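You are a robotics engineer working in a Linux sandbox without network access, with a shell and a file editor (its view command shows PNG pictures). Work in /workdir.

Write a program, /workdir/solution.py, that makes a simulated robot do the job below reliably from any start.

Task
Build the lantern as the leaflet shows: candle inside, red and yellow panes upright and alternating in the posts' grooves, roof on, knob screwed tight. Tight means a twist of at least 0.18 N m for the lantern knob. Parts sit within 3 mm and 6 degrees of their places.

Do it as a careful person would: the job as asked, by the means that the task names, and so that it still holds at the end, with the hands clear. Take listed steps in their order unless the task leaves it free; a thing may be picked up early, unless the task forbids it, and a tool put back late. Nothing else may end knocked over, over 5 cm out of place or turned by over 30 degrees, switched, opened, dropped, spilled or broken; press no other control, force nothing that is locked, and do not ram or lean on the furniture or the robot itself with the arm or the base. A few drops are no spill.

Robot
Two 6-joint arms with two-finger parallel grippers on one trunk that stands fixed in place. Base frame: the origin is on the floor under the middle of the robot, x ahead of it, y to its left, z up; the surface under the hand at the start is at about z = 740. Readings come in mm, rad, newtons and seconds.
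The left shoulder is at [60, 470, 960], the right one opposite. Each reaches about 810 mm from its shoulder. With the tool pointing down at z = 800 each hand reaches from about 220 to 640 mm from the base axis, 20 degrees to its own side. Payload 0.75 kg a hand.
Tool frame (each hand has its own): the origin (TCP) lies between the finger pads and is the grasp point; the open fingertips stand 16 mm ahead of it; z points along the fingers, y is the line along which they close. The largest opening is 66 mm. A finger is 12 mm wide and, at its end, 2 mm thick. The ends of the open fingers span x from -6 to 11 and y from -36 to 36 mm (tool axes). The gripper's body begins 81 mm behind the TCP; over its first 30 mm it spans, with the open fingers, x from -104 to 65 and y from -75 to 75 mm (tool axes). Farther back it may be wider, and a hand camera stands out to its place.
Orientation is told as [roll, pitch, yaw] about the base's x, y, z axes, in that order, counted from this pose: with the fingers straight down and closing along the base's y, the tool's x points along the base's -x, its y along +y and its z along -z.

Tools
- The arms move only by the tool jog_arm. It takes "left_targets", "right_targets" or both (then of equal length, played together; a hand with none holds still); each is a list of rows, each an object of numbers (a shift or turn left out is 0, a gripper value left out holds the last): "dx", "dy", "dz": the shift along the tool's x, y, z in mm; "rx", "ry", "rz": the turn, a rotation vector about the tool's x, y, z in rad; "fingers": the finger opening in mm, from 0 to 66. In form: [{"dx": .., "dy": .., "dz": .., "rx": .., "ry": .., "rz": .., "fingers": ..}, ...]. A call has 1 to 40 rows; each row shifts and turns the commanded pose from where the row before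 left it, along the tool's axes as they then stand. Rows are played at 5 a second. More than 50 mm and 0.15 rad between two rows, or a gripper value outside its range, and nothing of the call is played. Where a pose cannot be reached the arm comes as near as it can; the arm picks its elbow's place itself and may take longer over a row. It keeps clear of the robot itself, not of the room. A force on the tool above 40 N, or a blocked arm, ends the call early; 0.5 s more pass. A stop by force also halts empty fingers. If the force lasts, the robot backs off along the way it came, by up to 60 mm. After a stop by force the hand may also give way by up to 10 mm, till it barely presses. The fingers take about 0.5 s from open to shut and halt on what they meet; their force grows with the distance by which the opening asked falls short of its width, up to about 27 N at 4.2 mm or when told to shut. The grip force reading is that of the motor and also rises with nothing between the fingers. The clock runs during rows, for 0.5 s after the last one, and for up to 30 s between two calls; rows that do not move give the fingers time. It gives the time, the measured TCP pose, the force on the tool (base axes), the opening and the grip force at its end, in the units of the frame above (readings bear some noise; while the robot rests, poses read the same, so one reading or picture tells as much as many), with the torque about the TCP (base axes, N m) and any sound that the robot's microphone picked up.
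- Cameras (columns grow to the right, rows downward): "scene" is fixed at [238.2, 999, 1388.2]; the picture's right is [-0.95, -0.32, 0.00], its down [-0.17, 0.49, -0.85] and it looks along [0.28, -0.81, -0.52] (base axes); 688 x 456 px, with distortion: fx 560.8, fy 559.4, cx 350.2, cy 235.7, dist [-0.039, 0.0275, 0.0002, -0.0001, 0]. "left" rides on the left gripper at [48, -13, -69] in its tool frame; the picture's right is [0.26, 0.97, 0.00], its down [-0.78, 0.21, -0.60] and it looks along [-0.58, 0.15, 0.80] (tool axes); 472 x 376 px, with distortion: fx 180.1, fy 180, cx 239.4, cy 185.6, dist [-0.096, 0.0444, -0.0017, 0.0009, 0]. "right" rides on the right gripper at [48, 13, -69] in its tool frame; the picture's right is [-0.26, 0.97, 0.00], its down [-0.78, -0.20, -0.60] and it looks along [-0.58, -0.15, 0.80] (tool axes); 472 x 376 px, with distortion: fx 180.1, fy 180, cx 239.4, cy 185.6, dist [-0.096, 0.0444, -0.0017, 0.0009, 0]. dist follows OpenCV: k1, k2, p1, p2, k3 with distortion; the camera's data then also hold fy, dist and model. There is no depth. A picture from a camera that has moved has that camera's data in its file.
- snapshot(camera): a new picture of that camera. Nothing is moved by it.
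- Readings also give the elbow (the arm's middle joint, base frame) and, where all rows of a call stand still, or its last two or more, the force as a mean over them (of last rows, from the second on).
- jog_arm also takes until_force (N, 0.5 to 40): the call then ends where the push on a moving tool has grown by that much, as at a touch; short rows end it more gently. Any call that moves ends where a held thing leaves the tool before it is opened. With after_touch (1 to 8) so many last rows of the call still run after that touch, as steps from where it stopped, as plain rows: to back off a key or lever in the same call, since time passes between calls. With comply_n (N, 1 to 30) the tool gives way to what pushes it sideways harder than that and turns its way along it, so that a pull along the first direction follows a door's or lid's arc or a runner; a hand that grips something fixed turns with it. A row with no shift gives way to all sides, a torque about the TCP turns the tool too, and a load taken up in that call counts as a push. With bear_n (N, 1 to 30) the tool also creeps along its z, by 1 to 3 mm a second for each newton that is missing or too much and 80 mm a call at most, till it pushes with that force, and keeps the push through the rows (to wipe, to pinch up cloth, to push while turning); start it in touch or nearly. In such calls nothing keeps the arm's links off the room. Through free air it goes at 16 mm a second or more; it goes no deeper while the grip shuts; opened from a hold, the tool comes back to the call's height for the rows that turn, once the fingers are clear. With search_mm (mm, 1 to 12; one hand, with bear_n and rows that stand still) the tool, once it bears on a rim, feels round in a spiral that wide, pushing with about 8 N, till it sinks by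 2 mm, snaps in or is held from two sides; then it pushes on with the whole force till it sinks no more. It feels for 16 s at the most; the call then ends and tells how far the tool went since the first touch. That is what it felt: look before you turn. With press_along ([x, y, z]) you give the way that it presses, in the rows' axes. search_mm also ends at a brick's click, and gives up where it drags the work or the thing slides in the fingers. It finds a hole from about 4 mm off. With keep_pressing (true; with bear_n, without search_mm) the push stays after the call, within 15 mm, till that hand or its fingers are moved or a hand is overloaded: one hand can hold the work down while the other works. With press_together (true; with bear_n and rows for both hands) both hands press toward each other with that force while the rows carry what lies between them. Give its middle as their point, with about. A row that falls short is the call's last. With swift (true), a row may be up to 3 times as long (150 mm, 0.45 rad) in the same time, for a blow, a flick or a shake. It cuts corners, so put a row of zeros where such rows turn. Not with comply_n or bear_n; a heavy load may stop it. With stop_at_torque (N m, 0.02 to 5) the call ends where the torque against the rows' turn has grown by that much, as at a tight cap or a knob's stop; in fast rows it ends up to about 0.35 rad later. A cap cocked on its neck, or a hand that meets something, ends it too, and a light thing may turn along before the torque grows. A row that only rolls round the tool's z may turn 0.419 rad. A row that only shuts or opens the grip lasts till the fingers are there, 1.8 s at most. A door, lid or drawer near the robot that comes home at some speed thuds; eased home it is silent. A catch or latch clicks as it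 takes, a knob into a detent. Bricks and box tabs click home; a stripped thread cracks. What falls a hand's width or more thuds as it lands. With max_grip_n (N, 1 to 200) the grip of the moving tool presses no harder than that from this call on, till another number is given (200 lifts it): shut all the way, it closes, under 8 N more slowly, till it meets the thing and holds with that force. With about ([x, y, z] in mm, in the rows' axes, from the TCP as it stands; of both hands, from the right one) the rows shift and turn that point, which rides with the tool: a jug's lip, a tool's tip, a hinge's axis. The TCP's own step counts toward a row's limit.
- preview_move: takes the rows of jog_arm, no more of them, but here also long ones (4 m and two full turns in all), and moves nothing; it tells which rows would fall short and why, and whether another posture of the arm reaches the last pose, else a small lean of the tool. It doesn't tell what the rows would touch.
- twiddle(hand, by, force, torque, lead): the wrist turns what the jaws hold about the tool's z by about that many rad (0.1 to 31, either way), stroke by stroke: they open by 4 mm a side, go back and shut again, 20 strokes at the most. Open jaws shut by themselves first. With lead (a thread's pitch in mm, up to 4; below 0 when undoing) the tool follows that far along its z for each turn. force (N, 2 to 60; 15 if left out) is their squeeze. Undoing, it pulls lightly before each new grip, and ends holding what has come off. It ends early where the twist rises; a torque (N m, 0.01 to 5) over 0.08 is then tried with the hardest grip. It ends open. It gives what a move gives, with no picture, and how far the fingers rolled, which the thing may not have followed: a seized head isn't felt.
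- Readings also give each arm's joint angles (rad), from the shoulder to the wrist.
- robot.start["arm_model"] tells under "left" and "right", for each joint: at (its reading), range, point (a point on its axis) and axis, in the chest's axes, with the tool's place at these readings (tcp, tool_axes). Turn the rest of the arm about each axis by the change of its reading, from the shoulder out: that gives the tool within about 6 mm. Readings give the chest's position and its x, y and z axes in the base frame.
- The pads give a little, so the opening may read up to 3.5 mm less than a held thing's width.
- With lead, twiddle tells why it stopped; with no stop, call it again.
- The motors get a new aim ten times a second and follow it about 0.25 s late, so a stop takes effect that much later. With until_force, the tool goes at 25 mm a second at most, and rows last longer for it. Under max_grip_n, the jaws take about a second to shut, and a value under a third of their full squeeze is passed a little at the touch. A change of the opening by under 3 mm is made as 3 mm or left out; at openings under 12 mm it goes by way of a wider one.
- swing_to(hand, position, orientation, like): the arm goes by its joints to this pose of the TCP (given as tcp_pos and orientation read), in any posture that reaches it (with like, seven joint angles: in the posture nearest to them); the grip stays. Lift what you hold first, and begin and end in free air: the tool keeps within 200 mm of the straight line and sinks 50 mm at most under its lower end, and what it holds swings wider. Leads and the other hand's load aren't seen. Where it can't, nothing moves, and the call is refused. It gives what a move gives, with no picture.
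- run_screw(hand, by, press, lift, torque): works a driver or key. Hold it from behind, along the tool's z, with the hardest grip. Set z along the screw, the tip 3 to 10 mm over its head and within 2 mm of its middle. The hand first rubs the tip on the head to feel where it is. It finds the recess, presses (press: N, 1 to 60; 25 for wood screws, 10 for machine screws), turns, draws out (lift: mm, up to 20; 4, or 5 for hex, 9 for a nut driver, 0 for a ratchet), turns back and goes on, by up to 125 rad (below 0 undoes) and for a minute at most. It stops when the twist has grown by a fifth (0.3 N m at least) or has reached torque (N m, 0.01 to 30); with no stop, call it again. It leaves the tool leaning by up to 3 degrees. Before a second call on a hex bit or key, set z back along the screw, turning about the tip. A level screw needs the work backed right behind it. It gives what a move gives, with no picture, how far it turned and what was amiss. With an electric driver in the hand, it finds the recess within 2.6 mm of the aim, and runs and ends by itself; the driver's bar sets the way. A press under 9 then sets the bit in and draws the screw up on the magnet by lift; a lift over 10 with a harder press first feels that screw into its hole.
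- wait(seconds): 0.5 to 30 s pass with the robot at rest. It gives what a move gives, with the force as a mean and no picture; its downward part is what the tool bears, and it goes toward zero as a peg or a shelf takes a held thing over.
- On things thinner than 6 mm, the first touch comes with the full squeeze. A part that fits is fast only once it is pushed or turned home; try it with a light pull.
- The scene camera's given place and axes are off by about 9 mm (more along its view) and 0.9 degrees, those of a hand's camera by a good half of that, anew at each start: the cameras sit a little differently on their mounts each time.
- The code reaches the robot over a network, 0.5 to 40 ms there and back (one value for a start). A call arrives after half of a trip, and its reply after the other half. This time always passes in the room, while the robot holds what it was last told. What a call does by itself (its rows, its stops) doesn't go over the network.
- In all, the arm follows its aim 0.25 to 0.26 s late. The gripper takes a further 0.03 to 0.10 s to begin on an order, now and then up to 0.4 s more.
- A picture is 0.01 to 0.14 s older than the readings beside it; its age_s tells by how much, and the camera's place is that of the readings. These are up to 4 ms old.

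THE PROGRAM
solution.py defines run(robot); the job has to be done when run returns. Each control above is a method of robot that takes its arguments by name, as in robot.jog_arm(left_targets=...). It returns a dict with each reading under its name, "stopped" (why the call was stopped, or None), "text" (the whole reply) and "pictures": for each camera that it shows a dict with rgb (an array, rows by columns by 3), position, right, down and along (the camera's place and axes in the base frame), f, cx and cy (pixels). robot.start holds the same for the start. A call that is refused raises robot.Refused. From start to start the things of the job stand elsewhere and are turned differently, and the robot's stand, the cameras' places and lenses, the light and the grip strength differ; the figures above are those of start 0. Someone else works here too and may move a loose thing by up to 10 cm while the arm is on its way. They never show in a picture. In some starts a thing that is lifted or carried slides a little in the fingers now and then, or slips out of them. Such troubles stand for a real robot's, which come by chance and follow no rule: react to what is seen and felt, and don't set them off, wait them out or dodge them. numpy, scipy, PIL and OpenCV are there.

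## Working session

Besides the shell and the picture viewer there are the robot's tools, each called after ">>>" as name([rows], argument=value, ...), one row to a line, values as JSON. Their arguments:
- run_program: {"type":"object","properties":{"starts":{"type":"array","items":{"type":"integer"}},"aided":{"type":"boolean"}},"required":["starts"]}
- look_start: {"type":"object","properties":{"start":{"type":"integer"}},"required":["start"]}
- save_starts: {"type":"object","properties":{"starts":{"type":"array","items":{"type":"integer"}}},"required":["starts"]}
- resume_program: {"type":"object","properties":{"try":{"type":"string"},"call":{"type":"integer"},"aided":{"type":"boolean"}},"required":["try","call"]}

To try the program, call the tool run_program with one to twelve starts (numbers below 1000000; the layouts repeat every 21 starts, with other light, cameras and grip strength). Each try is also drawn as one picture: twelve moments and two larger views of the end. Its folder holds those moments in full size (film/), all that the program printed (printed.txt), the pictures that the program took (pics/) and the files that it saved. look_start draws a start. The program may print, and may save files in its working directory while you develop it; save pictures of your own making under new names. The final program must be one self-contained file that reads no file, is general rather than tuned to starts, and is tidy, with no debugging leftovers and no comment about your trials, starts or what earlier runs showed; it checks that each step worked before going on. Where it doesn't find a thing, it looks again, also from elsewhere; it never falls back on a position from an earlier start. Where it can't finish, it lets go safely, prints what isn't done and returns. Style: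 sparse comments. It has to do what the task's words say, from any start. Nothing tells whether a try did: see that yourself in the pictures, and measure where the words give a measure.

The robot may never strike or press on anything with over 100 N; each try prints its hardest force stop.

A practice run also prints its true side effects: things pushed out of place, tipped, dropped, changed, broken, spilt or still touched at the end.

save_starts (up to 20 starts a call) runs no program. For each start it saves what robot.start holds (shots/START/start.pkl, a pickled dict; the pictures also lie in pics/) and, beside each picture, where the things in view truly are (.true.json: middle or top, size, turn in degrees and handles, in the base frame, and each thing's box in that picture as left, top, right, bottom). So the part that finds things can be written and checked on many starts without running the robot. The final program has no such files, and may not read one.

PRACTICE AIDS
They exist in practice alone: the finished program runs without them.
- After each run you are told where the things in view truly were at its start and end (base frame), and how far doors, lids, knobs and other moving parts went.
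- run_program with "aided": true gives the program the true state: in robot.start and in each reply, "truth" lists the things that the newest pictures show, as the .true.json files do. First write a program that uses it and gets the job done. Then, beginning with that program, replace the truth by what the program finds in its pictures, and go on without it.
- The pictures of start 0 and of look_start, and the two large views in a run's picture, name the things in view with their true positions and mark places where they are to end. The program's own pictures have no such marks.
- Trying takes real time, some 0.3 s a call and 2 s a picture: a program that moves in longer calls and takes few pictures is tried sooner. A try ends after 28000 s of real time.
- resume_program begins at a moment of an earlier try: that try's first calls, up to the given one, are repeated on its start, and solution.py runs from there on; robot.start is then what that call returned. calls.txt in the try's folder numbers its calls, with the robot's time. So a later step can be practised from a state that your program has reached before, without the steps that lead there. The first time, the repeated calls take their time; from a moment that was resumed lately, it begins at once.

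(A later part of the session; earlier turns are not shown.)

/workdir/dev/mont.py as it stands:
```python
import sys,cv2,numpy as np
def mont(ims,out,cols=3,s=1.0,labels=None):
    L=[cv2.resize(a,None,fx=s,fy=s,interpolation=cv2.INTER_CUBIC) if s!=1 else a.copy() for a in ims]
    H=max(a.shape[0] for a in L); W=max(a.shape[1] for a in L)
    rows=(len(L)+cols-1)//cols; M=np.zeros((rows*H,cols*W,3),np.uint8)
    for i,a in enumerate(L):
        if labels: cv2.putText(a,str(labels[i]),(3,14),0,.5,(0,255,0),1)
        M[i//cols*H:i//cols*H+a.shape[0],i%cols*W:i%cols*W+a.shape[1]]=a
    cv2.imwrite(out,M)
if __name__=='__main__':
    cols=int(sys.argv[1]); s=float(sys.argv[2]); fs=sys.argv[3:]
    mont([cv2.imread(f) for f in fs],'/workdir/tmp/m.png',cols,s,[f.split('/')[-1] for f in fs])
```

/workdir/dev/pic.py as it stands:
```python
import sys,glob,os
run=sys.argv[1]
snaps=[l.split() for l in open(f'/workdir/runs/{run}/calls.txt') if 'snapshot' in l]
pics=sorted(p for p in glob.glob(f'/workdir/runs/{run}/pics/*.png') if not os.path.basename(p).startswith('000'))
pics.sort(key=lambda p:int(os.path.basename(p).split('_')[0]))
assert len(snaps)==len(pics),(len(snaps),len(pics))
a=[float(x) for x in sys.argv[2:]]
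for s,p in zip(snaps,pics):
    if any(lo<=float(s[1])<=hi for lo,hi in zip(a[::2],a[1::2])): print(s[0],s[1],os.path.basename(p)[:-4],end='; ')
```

>>> run_program(starts=[200,201,202,203,204,205], aided=true)

```text
start 200: the program ran to its end; ended at 1079 s after 532 calls; force stops 0; side effects: none; picture: runs/064_start200/film.png
truly, at the start (base frame, mm): lantern base middle [527.0, 123.0, 840.0], turned 177.0 degrees; battery candle middle [382.0, -131.0, 775.0], turned -89.0 degrees; lantern post middle [400.0, 403.0, 811.0], turned 178.0 degrees; lantern post middle [398.0, 348.0, 811.0], turned 178.0 degrees; lantern post middle [396.0, 293.0, 811.0], turned 178.0 degrees; lantern post middle [450.0, 401.0, 811.0], turned 178.0 degrees; lantern post middle [448.0, 346.0, 811.0], turned 178.0 degrees; lantern post middle [446.0, 291.0, 811.0], turned 178.0 degrees; yellow lantern pane middle [500.0, -96.0, 802.0], turned -104.0 degrees; red lantern pane middle [478.0, -187.0, 802.0], turned -104.0 degrees; yellow lantern pane middle [456.0, -277.0, 802.0], turned -104.0 degrees; red lantern pane middle [562.0, -112.0, 802.0], turned -104.0 degrees; yellow lantern pane middle [540.0, -202.0, 802.0], turned -104.0 degrees; red lantern pane middle [518.0, -292.0, 802.0], turned -104.0 degrees; lantern roof middle [608.0, 379.0, 768.0], turned -93.0 degrees; lantern knob middle [707.0, -224.0, 754.0], turned 29.0 degrees
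truly, at the end (base frame, mm): lantern base middle [438.0, 131.0, 840.0], turned 139.0 degrees; lantern post middle [370.0, 107.0, 817.0], turned -159.0 degrees; red lantern pane middle [376.0, 143.0, 824.0], turned 79.0 degrees; lantern roof middle [438.0, 132.0, 900.0], turned -160.0 degrees; lantern knob middle [659.0, 37.0, 752.0], turned -143.0 degrees; post holder middle [422.0, 347.0, 752.0], turned -92.0 degrees
  TROUBLE 527 the knob lies out of reach @mount_knob/mount/fit/bring_within_reach/drag
  TROUBLE 529 the knob lies out of reach @mount_knob/mount/fit/bring_within_reach/drag
Not done: knob, tightening; the knob lies out of reach.
END n=532 t=1078.8 cpu=145

start 201: the program ran to its end; ended at 1374 s after 673 calls; force stops 0; side effects: none; picture: runs/064_start201/film.png
truly, at the start (base frame, mm): lantern base middle [635.0, 112.0, 840.0], turned -86.0 degrees; battery candle middle [690.0, -76.0, 775.0], turned 12.0 degrees; lantern post middle [411.0, 453.0, 811.0], turned -163.0 degrees; lantern post middle [427.0, 400.0, 811.0], turned -163.0 degrees; lantern post middle [443.0, 347.0, 811.0], turned -163.0 degrees; lantern post middle [459.0, 467.0, 811.0], turned -163.0 degrees; lantern post middle [475.0, 414.0, 811.0], turned -163.0 degrees; lantern post middle [491.0, 361.0, 811.0], turned -163.0 degrees; yellow lantern pane middle [426.0, -91.0, 802.0], turned -85.0 degrees; red lantern pane middle [433.0, -184.0, 802.0], turned -85.0 degrees; yellow lantern pane middle [441.0, -277.0, 802.0], turned -85.0 degrees; red lantern pane middle [490.0, -86.0, 802.0], turned -85.0 degrees; yellow lantern pane middle [497.0, -179.0, 802.0], turned -85.0 degrees; red lantern pane middle [504.0, -272.0, 802.0], turned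 -85.0 degrees; lantern roof middle [677.0, 486.0, 768.0], turned -17.0 degrees; lantern knob middle [600.0, -83.0, 754.0], turned -108.0 degrees
truly, at the end (base frame, mm): lantern base middle [461.0, 191.0, 840.0], turned -40.0 degrees; lantern post middle [474.0, 261.0, 817.0], turned 80.0 degrees; lantern post middle [529.0, 215.0, 817.0], turned 21.0 degrees; yellow lantern pane middle [500.0, 238.0, 824.0], turned 140.0 degrees; red lantern pane middle [439.0, 248.0, 824.0], turned -160.0 degrees; lantern roof middle [461.0, 191.0, 900.0], turned -40.0 degrees; lantern knob middle [461.0, 191.0, 948.0], turned 55.0 degrees; post holder middle [451.0, 407.0, 752.0], turned -73.0 degrees
  TROUBLE 471 the roof is not where it was @mount_roof/fit/fetch/take/sight/sight
  TROUBLE 530 the knob is not where it was @mount_knob/mount/fit/insert/push_home/go/moved
END n=673 t=1374.2 cpu=157

start 202: the program ran to its end; ended at 1113 s after 564 calls; force stops 0; side effects: none; picture: runs/064_start202/film.png
truly, at the start (base frame, mm): lantern base middle [524.0, 31.0, 840.0], turned 178.0 degrees; battery candle middle [648.0, -121.0, 775.0], turned 68.0 degrees; lantern post middle [352.0, 303.0, 811.0], turned -165.0 degrees; lantern post middle [367.0, 250.0, 811.0], turned -165.0 degrees; lantern post middle [381.0, 197.0, 811.0], turned -165.0 degrees; lantern post middle [400.0, 317.0, 811.0], turned -165.0 degrees; lantern post middle [415.0, 263.0, 811.0], turned -165.0 degrees; lantern post middle [429.0, 210.0, 811.0], turned -165.0 degrees; yellow lantern pane middle [366.0, -179.0, 802.0], turned -64.0 degrees; red lantern pane middle [407.0, -263.0, 802.0], turned -64.0 degrees; yellow lantern pane middle [447.0, -347.0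, 802.0], turned -64.0 degrees; red lantern pane middle [424.0, -152.0, 802.0], turned -64.0 degrees; yellow lantern pane middle [464.0, -236.0, 802.0], turned -64.0 degrees; red lantern pane middle [505.0, -319.0, 802.0], turned -64.0 degrees; lantern roof middle [606.0, 289.0, 768.0], turned 180.0 degrees; lantern knob middle [625.0, -295.0, 754.0], turned -94.0 degrees
truly, at the end (base frame, mm): lantern base middle [406.0, 54.0, 840.0], turned 129.0 degrees; lantern post middle [335.0, 43.0, 817.0], turned -173.0 degrees; lantern post middle [379.0, -13.0, 817.0], turned -112.0 degrees; lantern post middle [450.0, -2.0, 817.0], turned -50.0 degrees; yellow lantern pane middle [415.0, -8.0, 824.0], turned -172.0 degrees; red lantern pane middle [356.0, 15.0, 824.0], turned -51.0 degrees; red lantern pane middle [463.0, 31.0, 824.0], turned -112.0 degrees; lantern roof middle [406.0, 54.0, 900.0], turned 128.0 degrees; lantern knob middle [406.0, 54.0, 948.0], turned -90.0 degrees; post holder middle [390.0, 257.0, 752.0], turned -75.0 degrees; pane holder middle [438.0, -248.0, 751.0], turned -64.0 degrees
  TROUBLE 451 the left arm cannot reach a pose @mount_knob/mount/fit/insert/push_home/move/move/joints_for
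END n=564 t=1112.6 cpu=146

start 203: the program ran to its end; ended at 1784 s after 740 calls; force stops 0; side effects: none; picture: runs/064_start203/film.png
truly, at the start (base frame, mm): lantern base middle [633.0, 238.0, 840.0], turned -119.0 degrees; battery candle middle [435.0, 282.0, 775.0], turned -15.0 degrees; lantern post middle [390.0, 462.0, 811.0], turned -177.0 degrees; lantern post middle [393.0, 407.0, 811.0], turned -177.0 degrees; lantern post middle [396.0, 352.0, 811.0], turned -177.0 degrees; lantern post middle [440.0, 465.0, 811.0], turned -177.0 degrees; lantern post middle [443.0, 410.0, 811.0], turned -177.0 degrees; lantern post middle [446.0, 355.0, 811.0], turned -177.0 degrees; yellow lantern pane middle [382.0, 28.0, 802.0], turned -93.0 degrees; red lantern pane middle [377.0, -65.0, 802.0], turned -93.0 degrees; yellow lantern pane middle [372.0, -158.0, 802.0], turned -93.0 degrees; red lantern pane middle [446.0, 25.0, 802.0], turned -93.0 degrees; yellow lantern pane middle [441.0, -68.0, 802.0], turned -93.0 degrees; red lantern pane middle [436.0, -161.0, 802.0], turned -93.0 degrees; lantern roof middle [640.0, 579.0, 768.0], turned 90.0 degrees; lantern knob middle [607.0, -119.0, 754.0], turned 20.0 degrees
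truly, at the end (base frame, mm): lantern base middle [420.0, 624.0, 840.0], turned 151.0 degrees; lantern post middle [357.0, 659.0, 817.0], turned 151.0 degrees; lantern post middle [421.0, 552.0, 817.0], turned -89.0 degrees; lantern post middle [419.0, 696.0, 817.0], turned 92.0 degrees; lantern post middle [358.0, 587.0, 817.0], turned -148.0 degrees; lantern post middle [483.0, 589.0, 817.0], turned -31.0 degrees; yellow lantern pane middle [451.0, 570.0, 824.0], turned 31.0 degrees; red lantern pane middle [390.0, 570.0, 824.0], turned -29.0 degrees; red lantern pane middle [388.0, 678.0, 824.0], turned -149.0 degrees; yellow lantern pane middle [357.0, 622.0, 824.0], turned -90.0 degrees; lantern roof middle [420.0, 624.0, 900.0], turned 91.0 degrees; lantern knob middle [433.0, 579.0, 921.0], turned -37.0 degrees; post holder middle [417.0, 408.0, 752.0], turned -87.0 degrees; red red date dish middle [471.0, -786.0, 762.0], turned 2.0 degrees
  TROUBLE 718 the knob cannot be found @recover/recover/hunt/find
  TROUBLE 739 the knob cannot be found @recover/recover/hunt/find
Not done: knob, tightening; the knob cannot be found.
END n=740 t=1784.2 cpu=394

start 204: the program ran to its end; ended at 1856 s after 816 calls; force stops 0; side effects: none; picture: runs/064_start204/film.png
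truly, at the start (base frame, mm): lantern base middle [526.0, 251.0, 840.0], turned 168.0 degrees; battery candle middle [633.0, 12.0, 775.0], turned 110.0 degrees; lantern post middle [373.0, 536.0, 811.0], turned 173.0 degrees; lantern post middle [366.0, 482.0, 811.0], turned 173.0 degrees; lantern post middle [358.0, 427.0, 811.0], turned 173.0 degrees; lantern post middle [422.0, 530.0, 811.0], turned 173.0 degrees; lantern post middle [415.0, 475.0, 811.0], turned 173.0 degrees; lantern post middle [408.0, 421.0, 811.0], turned 173.0 degrees; yellow lantern pane middle [416.0, 25.0, 802.0], turned -71.0 degrees; red lantern pane middle [447.0, -62.0, 802.0], turned -71.0 degrees; yellow lantern pane middle [478.0, -150.0, 802.0], turned -71.0 degrees; red lantern pane middle [477.0, 46.0, 802.0], turned -71.0 degrees; yellow lantern pane middle [507.0, -41.0, 802.0], turned -71.0 degrees; red lantern pane middle [538.0, -129.0, 802.0], turned -71.0 degrees; lantern roof middle [579.0, 497.0, 768.0], turned 85.0 degrees; lantern knob middle [384.0, -241.0, 754.0], turned -83.0 degrees
truly, at the end (base frame, mm): lantern base middle [464.0, 257.0, 840.0], turned 148.0 degrees; lantern post middle [462.0, 185.0, 817.0], turned -92.0 degrees; lantern post middle [403.0, 296.0, 817.0], turned 149.0 degrees; lantern post middle [401.0, 224.0, 817.0], turned -152.0 degrees; yellow lantern pane middle [431.0, 205.0, 824.0], turned -33.0 degrees; red lantern pane middle [402.0, 259.0, 824.0], turned 88.0 degrees; lantern roof middle [465.0, 258.0, 900.0], turned 28.0 degrees; lantern knob middle [464.0, 257.0, 948.0], turned -144.0 degrees; post holder middle [390.0, 478.0, 752.0], turned -97.0 degrees; red red date dish middle [471.0, -786.0, 762.0], turned 2.0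 degrees
  TROUBLE 620 the knob cannot be found @tighten/grip_knob/hunt/find
  TROUBLE 652 the knob cannot be found @tighten/grip_knob/hunt/find
  TROUBLE 680 the knob has come off the rod @tighten/grip_knob
END n=816 t=1855.6 cpu=347

start 205: the program ran to its end; ended at 1227 s after 609 calls; force stops 0; side effects: none; picture: runs/064_start205/film.png
truly, at the start (base frame, mm): lantern base middle [604.0, 153.0, 840.0], turned 168.0 degrees; battery candle middle [402.0, 84.0, 775.0], turned -174.0 degrees; lantern post middle [427.0, 510.0, 811.0], turned 166.0 degrees; lantern post middle [414.0, 456.0, 811.0], turned 166.0 degrees; lantern post middle [401.0, 403.0, 811.0], turned 166.0 degrees; lantern post middle [475.0, 498.0, 811.0], turned 166.0 degrees; lantern post middle [462.0, 445.0, 811.0], turned 166.0 degrees; lantern post middle [449.0, 391.0, 811.0], turned 166.0 degrees; yellow lantern pane middle [543.0, -83.0, 802.0], turned -110.0 degrees; red lantern pane middle [511.0, -170.0, 802.0], turned -110.0 degrees; yellow lantern pane middle [478.0, -257.0, 802.0], turned -110.0 degrees; red lantern pane middle [603.0, -105.0, 802.0], turned -110.0 degrees; yellow lantern pane middle [571.0, -193.0, 802.0], turned -110.0 degrees; red lantern pane middle [538.0, -280.0, 802.0], turned -110.0 degrees; lantern roof middle [656.0, 406.0, 768.0], turned 179.0 degrees; lantern knob middle [404.0, -125.0, 754.0], turned -131.0 degrees
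truly, at the end (base frame, mm): lantern base middle [462.0, 220.0, 840.0], turned 93.0 degrees; lantern post middle [459.0, 291.0, 817.0], turned 92.0 degrees; lantern post middle [523.0, 258.0, 817.0], turned 32.0 degrees; lantern post middle [399.0, 253.0, 817.0], turned 152.0 degrees; red lantern pane middle [491.0, 275.0, 824.0], turned 153.0 degrees; yellow lantern pane middle [429.0, 272.0, 824.0], turned -147.0 degrees; lantern roof middle [462.0, 219.0, 900.0], turned 152.0 degrees; lantern knob middle [462.0, 220.0, 948.0], turned -124.0 degrees; post holder middle [438.0, 451.0, 752.0], turned -104.0 degrees
  TROUBLE 366 the pane 1 is not where it was @mount_pane/fit/insert
  TROUBLE 492 the knob is not where it was @mount_knob/mount/fit/insert/push_home/<genexpr>/sinks/moved
END n=609 t=1227.3 cpu=135
```

```bash
cd /workdir; cp dev/final_064.py solution.py; grep "TROUBLE.*knob" runs/0[3-6]*/out.txt | sed 's/runs\///; s/\/out.txt://' | cut -c1-150 | awk '{k=$1; if (c[k]++<2) print}'; ls -d runs/0[3-6]*/out.txt | wc -l; grep -l "seated knob" runs/0[3-6]*/out.txt | wc -l
```

```text
031_start11  TROUBLE 619 the knob is not where it was @mount_knob/mount/fit/fetch/fetch/go/moved
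031_start11  TROUBLE 632 the knob is not where it was @watch
031_start17  TROUBLE 192 the knob is not where it was @watch
032_start29  TROUBLE 474 the knob is not where it was @mount_knob/mount/fit/fetch/take/sight/sight
032_start31  TROUBLE 590 the knob is not where it was @tighten/grip_knob/sight/sight
033_start22  TROUBLE 442 the knob is not where it was @mount_knob/mount/fit/fetch/take/sight/sight
033_start42  TROUBLE 566 the knob does not come tight @tighten
033_start42  TROUBLE 709 the knob does not come tight @tighten
037_start48  TROUBLE 577 the knob is not where it was @mount_knob/mount/fit/fetch/go/moved
037_start49  TROUBLE 478 the knob is not where it was @mount_knob/mount/fit/fetch/go/moved
037_start49  TROUBLE 503 the knob is not where it was @mount_knob/mount/shift/set_down/sight/sight
043_start69  TROUBLE 484 the knob is not where it was @mount_knob/mount/fit/fetch/move/moved
043_start93  TROUBLE 650 the knob is not where it was @tighten/grip_knob/sight/sight
048_start58  TROUBLE 456 the knob is not where it was @mount_knob/mount/fit/insert/push_home/moved
048_start59  TROUBLE 444 the knob is not where it was @mount_knob/mount/fit/insert/push_home/moved
048_start97  TROUBLE 465 the knob is not where it was @mount_knob/mount/fit/insert/push_home/<genexpr>/sinks/moved
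053_start34  TROUBLE 408 the knob is not where it was @mount_knob/mount/fit/fetch/take/sight/sight
058_start92  TROUBLE 732 the knob is not where it was @mount_knob/mount/fit/fetch/take/sight/sight
061_start105  TROUBLE 427 the knob is not where it was @mount_knob/mount/fit/fetch/take/sight/sight
061_start115  TROUBLE 596 the knob is not where it was @mount_knob/mount/fit/fetch/go/moved
061_start156  TROUBLE 635 the knob is not where it was @tighten/grip_knob/sight/sight
062_start108  TROUBLE 540 the knob is not where it was @tighten/grip_knob/sight/sight
062_start136  TROUBLE 565 the knob is not where it was @mount_knob/mount/fit/insert/push_home/<genexpr>/sinks/moved
064_start200  TROUBLE 505 the knob has come off the rod @tighten/grip_knob
064_start200  TROUBLE 507 the knob lies out of reach @mount_knob/mount/fit/bring_within_reach/drag
064_start201  TROUBLE 530 the knob is not where it was @mount_knob/mount/fit/insert/push_home/go/moved
064_start202  TROUBLE 451 the left arm cannot reach a pose @mount_knob/mount/fit/insert/push_home/move/move/joints_for
064_start203  TROUBLE 473 the knob is not where it was @mount_knob/mount/fit/insert/sight/sight
064_start203  TROUBLE 487 the knob is not where it was @mount_knob/mount/fit/fetch/take/sight/sight
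064_start204  TROUBLE 519 the knob cannot be found @tighten/grip_knob/hunt/find
064_start204  TROUBLE 553 the knob cannot be found @tighten/grip_knob/hunt/find
064_start205  TROUBLE 492 the knob is not where it was @mount_knob/mount/fit/insert/push_home/<genexpr>/sinks/moved
104
68
```

```bash
cd /workdir; awk '/^fetch knob/{f=1} f' runs/064_start205/out.txt | grep -v watch | cut -c1-190 | head -50; echo; awk '/SABOTAGE/{f=1} f' runs/064_start204/out.txt | grep -v watch | cut -c1-150 | head -70
```

```text
fetch knob 8.1 r-110>l0 [460. 220. 934.]
   shut n=476 t=977 err=[-0.1  0.9  1. ] w=28.0
    sight ['knob'] 1.0 [0.75]
    sight ['knob'] 5 [0.75]
    sight ['knob'] 1.0 [0.67]
    sight ['knob'] 5 [0.89]
   shut n=485 t=994 err=[-1.1 -0.1 -1.2] w=27.6
   over [0. 0.] t=1004 tip=[ 0.5 -0.6 11.7] rot=[ 0.2  0.3 -0.3] Fz=2.3 inhand=[ 1.4 -0.4 -3.   0.4  0.3 -0.5] fit=0.81/44
   STOP 492 jog_arm stopped in row 7 (left hand): the held thing left the tool; the commanded pose is now the measured one
  TROUBLE 492 the knob is not where it was @mount_knob/mount/fit/insert/push_home/<genexpr>/sinks/moved
    confirm knob 0.82/64 [-0.1 -0.5  1.2]
STEP tighten call 501
   knob h=6.6 friction=0.08 snug=False t=1046
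   knob h=6.5 friction=0.08 snug=False t=1064
   knob h=5.6 friction=0.05 snug=False t=1083
   knob h=5.1 friction=0.07 snug=False t=1104
   knob h=4.1 friction=0.06 snug=False t=1126
   knob h=3.3 friction=0.04 snug=False t=1146
   knob h=2.3 friction=0.08 snug=False t=1166
   knob h=1.5 friction=0.07 snug=False t=1186
   STOP 579 jog_arm stopped in row 3 (left hand): the torque grew by the amount asked; the commanded pose is now the measured one
   knob h=2.1 friction=0.09 snug=True t=1195
   torques [0.34 0.24 0.29 0.33 0.39 0.45 0.46 0.51 0.46 0.46 0.41 0.38 0.27 0.35 0.28 0.31 0.38 0.51 0.58 0.51] 32.8
END n=609 t=1227.3 cpu=135

  SABOTAGE knob 478
   seated knob [-7.7 -0.9  1.5] 0.74/90
STEP tighten call 485
    spot knob 0.30@[277. 811.] 0.29@[279. 814.] 0.22@[517. 479.]
    spot knob 0.55@[533. 379.] 0.49@[534. 379.] 0.43@[518. 392.]
    spot knob 
    spot knob 0.26@[314. 294.] 0.26@[637. 355.] 0.26@[315. 307.]
    spot knob 0.28@[635. 355.] 0.22@[626. 342.] 0.21@[784. 280.]
    spot knob 0.25@[798. 268.] 0.20@[282. 786.] 0.19@[307. 412.]
    spot knob 0.18@[300. 415.] 0.18@[636. 355.] 0.17@[277. 811.]
    spot knob 0.20@[281. 788.] 0.17@[278. 809.] 0.17@[307. 419.]
    spot knob 0.18@[758. 297.] 0.17@[319. 417.] 0.15@[311. 427.]
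    spot knob 0.18@[299. 806.] 0.17@[762. 316.] 0.16@[302. 800.]
    spot knob 0.19@[280. 789.] 0.17@[277. 809.] 0.17@[765. 323.]
  TROUBLE 519 the knob cannot be found @tighten/grip_knob/hunt/find
STEP tighten call 521
    spot knob 0.27@[267. 812.] 0.23@[517. 479.] 0.22@[782. 289.]
    spot knob 0.49@[535. 382.] 0.41@[531. 376.] 0.40@[534. 381.]
    spot knob 
    spot knob 0.29@[639. 355.] 0.29@[628. 348.] 0.26@[629. 346.]
    spot knob 0.30@[639. 354.] 0.28@[626. 348.] 0.24@[628. 344.]
    spot knob 0.19@[639. 355.] 0.18@[625. 347.] 0.18@[277. 808.]
    spot knob 0.19@[639. 354.] 0.18@[628. 348.] 0.17@[277. 807.]
    spot knob 0.21@[799. 267.] 0.18@[277. 808.] 0.16@[282. 429.]
    spot knob 0.22@[798. 270.] 0.21@[279. 816.] 0.20@[301. 798.]
    spot knob 0.22@[799. 266.] 0.21@[285. 831.] 0.20@[304. 795.]
    spot knob 0.21@[799. 266.] 0.20@[302. 798.] 0.18@[277. 809.]
  TROUBLE 553 the knob cannot be found @tighten/grip_knob/hunt/find
STEP tighten call 555
    spot knob 0.27@[776. 327.] 0.24@[779. 290.] 0.12@[521. 500.]
    spot knob 0.47@[536. 381.] 0.42@[536. 381.] 0.41@[509. 380.]
    spot knob 
    spot knob 0.27@[628. 349.] 0.27@[626. 347.] 0.25@[314. 331.]
    spot knob 0.28@[638. 355.] 0.28@[628. 347.] 0.26@[656. 357.]
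    spot knob 0.21@[307. 417.] 0.18@[628. 349.] 0.18@[636. 355.]
    spot knob 0.20@[638. 356.] 0.19@[629. 350.] 0.17@[626. 346.]
    spot knob 0.20@[309. 416.] 0.18@[291. 814.] 0.17@[758. 298.]
    spot knob 0.19@[301. 800.] 0.18@[276. 810.] 0.18@[288. 812.]
    spot knob 0.21@[798. 266.] 0.21@[302. 800.] 0.18@[290. 813.]
    spot knob 0.21@[302. 800.] 0.18@[282. 815.] 0.17@[291. 813.]
  TROUBLE 587 the knob cannot be found @tighten/grip_knob/hunt/find
STEP tighten call 589
    spot knob 0.25@[779. 347.] 0.24@[505. 477.] 0.23@[279. 798.]
    spot knob 0.40@[536. 384.] 0.38@[535. 381.] 0.36@[537. 386.]
    spot knob 0.39@[534. 382.] 0.36@[532. 379.] 0.35@[536. 385.]
    spot knob 0.36@[535. 384.] 0.35@[535. 382.] 0.26@[537. 385.]
    spot knob 0.36@[537. 387.] 0.35@[534. 382.] 0.34@[535. 384.]
    spot knob 0.35@[534. 381.] 0.32@[536. 384.] 0.27@[789. 265.]
    spot knob 0.26@[789. 252.] 0.20@[501. 377.] 0.19@[282. 803.]
    spot knob 0.20@[282. 780.] 0.20@[781. 254.] 0.19@[502. 377.]
    spot knob 0.21@[280. 810.] 0.20@[282. 779.] 0.20@[781. 255.]
    spot knob 0.22@[781. 255.] 0.20@[791. 265.] 0.20@[299. 801.]
  TROUBLE 620 the knob cannot be found @tighten/grip_knob/hunt/find
STEP tighten call 622
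    spot knob 0.23@[782. 289.] 0.21@[522. 479.] 0.10@[523. 505.]
    spot knob 0.39@[535. 382.] 0.37@[537. 385.] 0.32@[537. 391.]
    spot knob 0.39@[535. 382.] 0.37@[538. 386.] 0.36@[534. 379.]
    spot knob 0.35@[535. 382.] 0.32@[537. 385.] 0.30@[534. 379.]
    spot knob 0.34@[535. 383.] 0.33@[538. 386.] 0.31@[534. 379.]
    spot knob 0.36@[535. 383.] 0.31@[538. 386.] 0.30@[534. 379.]
    spot knob 0.22@[781. 264.] 0.21@[502. 372.] 0.20@[511. 385.]
    spot knob 0.22@[502. 372.] 0.18@[509. 384.] 0.18@[501. 376.]
    spot knob 0.22@[797. 281.] 0.22@[792. 265.] 0.18@[501. 375.]
    spot knob 0.20@[796. 281.] 0.20@[280. 784.] 0.20@[500. 374.]
  TROUBLE 652 the knob cannot be found @tighten/grip_knob/hunt/find
STEP tighten call 654
    spot knob 0.22@[783. 290.] 0.22@[276. 805.] 0.20@[763. 299.]
    spot knob 0.27@[783. 301.] 0.19@[279. 812.] 0.18@[280. 782.]
    spot knob 0.20@[758. 299.] 0.19@[279. 814.] 0.16@[767. 324.]
    spot knob 0.20@[758. 299.] 0.19@[766. 312.] 0.18@[302. 798.]
```

```bash
cd /workdir; python3 dev/pic.py 064_start204 960 1050; echo; awk '/TROUBLE 652/{f=1} f' runs/064_start204/out.txt | grep -v watch | cut -c1-150 | sed -n 6,30p;  awk '/SABOTAGE/{f=1} f' runs/064_start203/out.txt | grep -v watch | cut -c1-150 | head -30; awk '/SABOTAGE/{f=1} f' runs/064_start200/out.txt | grep -v watch | cut -c1-150 | head -14; sed -n 1,130p src/f_find.py
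```

```text
499 967.6 533_left; 501 973.0 535_left; 503 981.0 537_left; 505 989.8 539_left; 507 996.0 542_left; 509 1005.3 544_left; 511 1015.4 546_left; 513 1024.3 548_left; 515 1036.2 550_right; 517 1043.3 552_left; 
    spot knob 0.20@[758. 299.] 0.19@[766. 312.] 0.18@[302. 798.]
    spot knob 0.21@[780. 263.] 0.17@[772. 164.] 0.17@[277. 808.]
    spot knob 0.21@[801. 281.] 0.20@[279. 813.] 0.17@[799. 192.]
    spot knob 0.56@[503. 363.] 0.44@[483. 357.] 0.40@[485. 352.]
    spot knob 0.57@[493. 360.] 0.41@[504. 365.] 0.41@[492. 373.]
  TROUBLE 680 the knob has come off the rod @tighten/grip_knob
STEP mount_knob call 682
fetch knob 1.6 l-38 [566. 450. 740.]
   shut n=689 t=1624 err=[-0.2 -0.1  2.1] w=27.8
STEP mount_knob call 697
fetch knob 0.0 l0 [460. 259. 934.]
   shut n=705 t=1646 err=[0.3 0.7 1. ] w=27.8
   over [0. 0.] t=1656 tip=[-0.1  0.6 12.3] rot=[ 0.2 -0.2 -0.3] Fz=2.3 inhand=[-1.3 -0.   1.2 -0.1  0.2  0.1] fit=0.77/79
   tried    t=1658 tip=[ 0.  -0.5  1.5] rot=[-0.2 -0.1 -0.2] Fz=4.0
   home     t=1659 tip=[ 0.  -0.4  1.5] rot=[-0.2 -0.2 -0.1] Fz=12.9
   seated knob [-0.9 -0.1  1.5] 0.86/101
STEP tighten call 715
   knob h=7.5 friction=0.1 snug=False t=1674
   knob h=6.3 friction=0.15 snug=False t=1694
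   knob h=5.5 friction=0.13 snug=False t=1717
   knob h=4.8 friction=0.1 snug=False t=1736
   knob h=3.9 friction=0.11 snug=False t=1755
   knob h=2.9 friction=0.1 snug=False t=1775
   knob h=2.1 friction=0.09 snug=False t=1794
   knob h=1.4 friction=0.06 snug=False t=1814
  SABOTAGE knob 467
    sight ['knob'] 1.0 [0.75]
    sight ['knob'] 5 [0.73]
  TROUBLE 473 the knob is not where it was @mount_knob/mount/fit/insert/sight/sight
    confirm knob 0.27/65 [0. 0. 0.]
    confirm knob 0.97/58 [  1.  -11.5   7.2]
    confirm knob 0.94/53 [ 3.5  2.6 -3.5]
STEP mount_knob call 483
fetch knob 0.1 l0 [420. 624. 934.]
    sight ['knob'] 1.0 [0.49]
    sight ['knob'] 5 [0.57]
  TROUBLE 487 the knob is not where it was @mount_knob/mount/fit/fetch/take/sight/sight
    spot knob 
    spot knob 
    spot knob 
    spot knob 
    spot knob 
    spot knob 
    spot knob 
    spot knob 0.23@[840. 271.] 0.21@[817. 232.] 0.19@[842. 205.]
    spot knob 0.22@[819. 235.] 0.17@[854. 223.] 0.15@[838. 249.]
    spot knob 0.10@[822. 302.] 0.10@[834. 242.] 0.10@[833. 246.]
  TROUBLE 508 the knob cannot be found @recover/recover/hunt/find
    spot knob 
    spot knob 0.13@[785. 699.] 0.12@[741. 701.] 0.12@[736. 709.]
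    spot knob 0.08@[785. 698.] 0.07@[747. 662.] 0.06@[742. 702.]
    spot knob 0.00@[733. 697.] 0.00@[739. 700.] 0.00@[745. 677.]
    spot knob 0.24@[860. 262.] 0.22@[856. 260.] 0.20@[869. 258.]
    spot knob 0.22@[859. 262.] 0.20@[854. 260.] 0.19@[868. 258.]
    spot knob 0.17@[870. 253.] 0.12@[837. 258.] 0.12@[868. 260.]
  SABOTAGE knob 482
   seated knob [-7.  -1.  -0.8] 0.75/89
STEP tighten call 489
    spot knob 0.29@[341. 659.] 0.29@[340. 658.] 0.22@[322. 682.]
    spot knob 0.75@[676.  29.] 0.74@[676.  29.] 0.73@[676.  29.]
    spot knob 0.79@[675.  31.] 0.79@[674.  30.] 0.79@[675.  30.]
  TROUBLE 505 the knob has come off the rod @tighten/grip_knob
STEP mount_knob call 507
  TROUBLE 507 the knob lies out of reach @mount_knob/mount/fit/bring_within_reach/drag
STEP mount_knob call 509
  TROUBLE 509 the knob lies out of reach @mount_knob/mount/fit/bring_within_reach/drag
STEP mount_knob call 511
  TROUBLE 511 the knob lies out of reach @mount_knob/mount/fit/bring_within_reach/drag
STEP mount_knob call 513
# ---------------------------------------------------------------- finding things on the table

CELL = 4.0
MAP_X, MAP_Y = np.arange(230, 900, CELL), np.arange(-760, 860, CELL)
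MAP = grid(MAP_X, MAP_Y).reshape(len(MAP_X), -1, 2)
OUTLOOKS = ((400, 430, 1070, 0, .1), (380, 170, 1060, 0, 0), (490, 140, 1040, -.5, .3), (460, 330, 1040, -1.4, 0),
            (570, 300, 1030, -2.7, -.5), (440, 230, 1030, 1.1, 0))
GLANCES = np.array([leaning((0, 0, 0), heading, tilt) @ tf((15, side * distance, -distance)) for heading, tilt, side, distance
                    in grid(circle(12), (0, -.35, .35, -.7, .7, -1, 1), (0, -.45, .45), (70, 120, 190, 250, 330))])


def lying(shape, droop=0.0):
    T = turn(ry(np.pi / 2 + droop)) @ tf(-shape.middle)
    return lift(-apply(T, shape.corners)[:, 2].min()) @ T


def spun(yaws, T=np.eye(4)):
    return [turn(rz(yaw)) @ T for yaw in yaws]


# For each shape: a colour that gives it away, and the ways in which it then rests on the table.
FACING = np.linspace(-1.3, 1.3, 17)
SIGNS = {
    BASE: [(WOOD, spun(circle(6) / 6))],
    ROOF: [(RED, spun(circle(6) / 6))],
    POST_RACK: [(PINE, spun(np.pi + FACING))],
    PANE_RACK: [(PINE, spun(FACING - np.pi / 2))],
    CANDLE: [(GOLD, spun([0])), (GREY, spun([0]))],
    KNOB: [(GOLD, spun([0]) + spun(circle(16), lying(KNOB)))],
}
AFTER_A_FALL = {
    CANDLE: [(LYING_CANDLE, GOLD, spun(circle(20), lying(CANDLE)))],
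    KNOB: [(KNOB, GOLD, spun(circle(16), lying(KNOB, .34)))],
}
SURROUNDINGS = Shape(*lathe(ANY, (34, -12), (34, 12)))


def chroma(rgb):
    rgb = np.asarray(rgb, np.float32)
    return (rgb - rgb.mean(-1, keepdims=True)) / (rgb.sum(-1, keepdims=True) + .1)


def likeness(rgb, colour):
    if colour == GREY:
        around = cv2.morphologyEx(rgb, cv2.MORPH_CLOSE, np.ones((9, 9)))
        dots = np.clip(((around - rgb).min(-1) - .04) / .15, 0, 1) * np.clip((around.min(-1) - .85) / .15, 0, 1)
        return cv2.dilate(dots, np.ones((3, 3)))
    seen, due = chroma(rgb), chroma(colour)
    along = seen @ unit(due).astype(np.float32)
    return np.clip((along / norm(due) - .4) / .35, 0, 1) * np.clip((along / (norm(seen) + 1e-6) - .9) / .06, 0, 1)


def covered(view, scene, margin=5):
    mask = np.zeros(view.free.shape, np.uint8)
    for shape, T in scene:
        for solid in shape.solids:
            uv = view.project(apply(T, solid.corners))
            if np.abs(uv).max() < 2000:
                cv2.fillConvexPoly(mask, cv2.convexHull(np.round(uv).astype(np.int32)), 1)
    return cv2.dilate(mask, np.ones((margin, margin))) > 0


def colour_map(views, colour, height, scene):
    """How much each cell of the table, at a height over it, shows a colour that the scene does not explain."""
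    X = np.dstack([MAP, np.full(MAP.shape[:2], TABLE_Z + height)])
    total = np.zeros((*MAP.shape[:2], 2))
    for view in views:
        free = view.free & ~covered(view, scene)
        uv = view.project(X)
        weight = view.sees(uv) * np.minimum(500 / norm(X - view.T[:3, 3]), 1.3) ** 2
        total += sample(np.dstack([likeness(view.img, colour) * free, free]).astype(np.float32), uv) * weight[..., None]
    return (total[..., 0] / np.maximum(total[..., 1], .5)).astype(np.float32)


def stencil(points):
    """A filter for the colour map that answers to a patch of this outline with none of its colour around."""
    size = int(norm(points).max() / CELL) + 6
    inside = np.zeros((2 * size + 1,) * 2, np.uint8)
    cv2.fillConvexPoly(inside, cv2.convexHull(np.round(points[:, ::-1] / CELL + size).astype(np.int32)), 1)
    rim = cv2.dilate(inside, np.ones((11, 11))) - cv2.dilate(inside, np.ones((3, 3)))
    return (inside / inside.sum() - rim / rim.sum()).astype(np.float32)


def gold_share(views, T, scene):
    """How much of the gold around it a knob at T would account for."""
    own, total = 0, 1e-6
    for view in views:
        around = covered(view, [(SURROUNDINGS, tf(apply(T, (0, 0, 14))))]) & view.free & ~covered(view, scene)
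        gold = likeness(view.img, GOLD) * around
        own, total = own + gold[covered(view, [(KNOB, T)], 3)].sum(), total + gold.sum()
    return own / total


def guesses(views, shape, colour, rests, scene, allowed):
    """Yields (strength, rough poses) for each place at which the colour hints at the shape."""
    corners = np.vstack([solid.corners for solid in shape.solids if solid.colour == colour])
    patches = [apply(rest, corners) for rest in rests]
    colours = colour_map(views, colour, patches[0][:, 2].mean(), scene)
    heat = np.array([cv2.filter2D(colours, -1, stencil(patch[:, :2] - patch[:, :2].mean(0)), borderType=cv2.BORDER_CONSTANT)
                     for patch in patches]) * allowed
    least = max(.25 * heat.max(), .15) if shape.radius > 80 else .04
    for _ in range(3 if shape.radius > 80 else 24 if colour == GREY else 8):
        best, i, j = np.unravel_index(heat.argmax(), heat.shape)
        here = heat[:, i, j].copy()
        if here[best] < least:
            return
        yield here[best], [tf((*(MAP[i, j] - patches[k][:, :2].mean(0)), TABLE_Z)) @ rests[k]
                           for k in np.argsort(-here)[:3 if shape.radius > 80 else 24] if here[k] > .6 * here[best]]
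        heat[:, norm(MAP - MAP[i, j]) < max(.4 * shape.radius, 24)] = 0


def align(views, group, T, scene, shift, spin, lean):
    """Slides and turns some (shape, seat) on the table from T to where their edges show best: (score, pose)."""
    pivot, members = apply(T, group[0][0].middle), [(shape, T @ seat) for shape, seat in group]
    fits = [(group[0][0].radius / 4, 0.0, np.zeros(6))]
    for view in views:
        outlines = [(Outline(view, *member, [m for m in members if m is not member] + scene), member[1]) for member in members]
        parts = [(view, outline, twist_slopes(view, M, outline.X, pivot)) for outline, M in outlines if len(outline) > 3]
        if parts:
            spread = np.diag([shift, shift, 150 * lean, lean, lean, spin]) ** 2
            fits.append((sum(len(outline) for _, outline, _ in parts), *search(parts, spread, .4 if lean else .15)))
    points, scores, _ = zip(*fits)
    d = max(fits, key=lambda fit: fit[0] * fit[1])[2]
    return np.average(scores, weights=points), tf(pivot + [*d[:2], 0], rz(d[5])) @ tf(-pivot) @ T


class Lookout(Cell):
    def spot(self, views, body, near=None, radius=150, shunned=(), lean=0.0):
        """The (score, pose) at which a thing, with all that it bears, shows best on the table."""
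        scene, found = self.scene_without(body), [(0.0, None, body.shape)]
```

```bash
cd /workdir; python3 dev/pic.py 064_start204 915 968 1560 1600; echo;  python3 dev/pic.py 064_start203 0 2000 | tr ';' '\n' | awk '$1>466 && $1<495' | tr '\n' ';'
```

```text
467 915.3 500_left; 469 916.8 502_left; 476 931.1 510_left; 484 943.6 518_left; 485 944.0 519_scene; 490 955.9 524_left; 499 967.6 533_left; 670 1560.7 711_left; 672 1567.0 713_left; 674 1575.8 715_left; 676 1585.8 717_left; 678 1596.7 719_left; 
 473 992.5 507_left; 476 996.2 510_left; 478 999.5 512_left; 480 1003.1 514_left; 483 1016.8 517_scene; 485 1020.9 519_left; 487 1022.6 521_left; 490 1026.6 524_left; 492 1030.7 526_left; 494 1036.0 528_left;
```

```bash
cd /workdir/runs; A=064_start204/pics; B=064_start203/pics; python3 /workdir/dev/mont.py 3 1.0 $A/518_left.png $A/533_left.png $A/535_left.png $A/537_left.png $A/715_left.png $A/717_left.png $B/507_left.png $B/512_left.png $B/514_left.png
```

```text
(no output)
```

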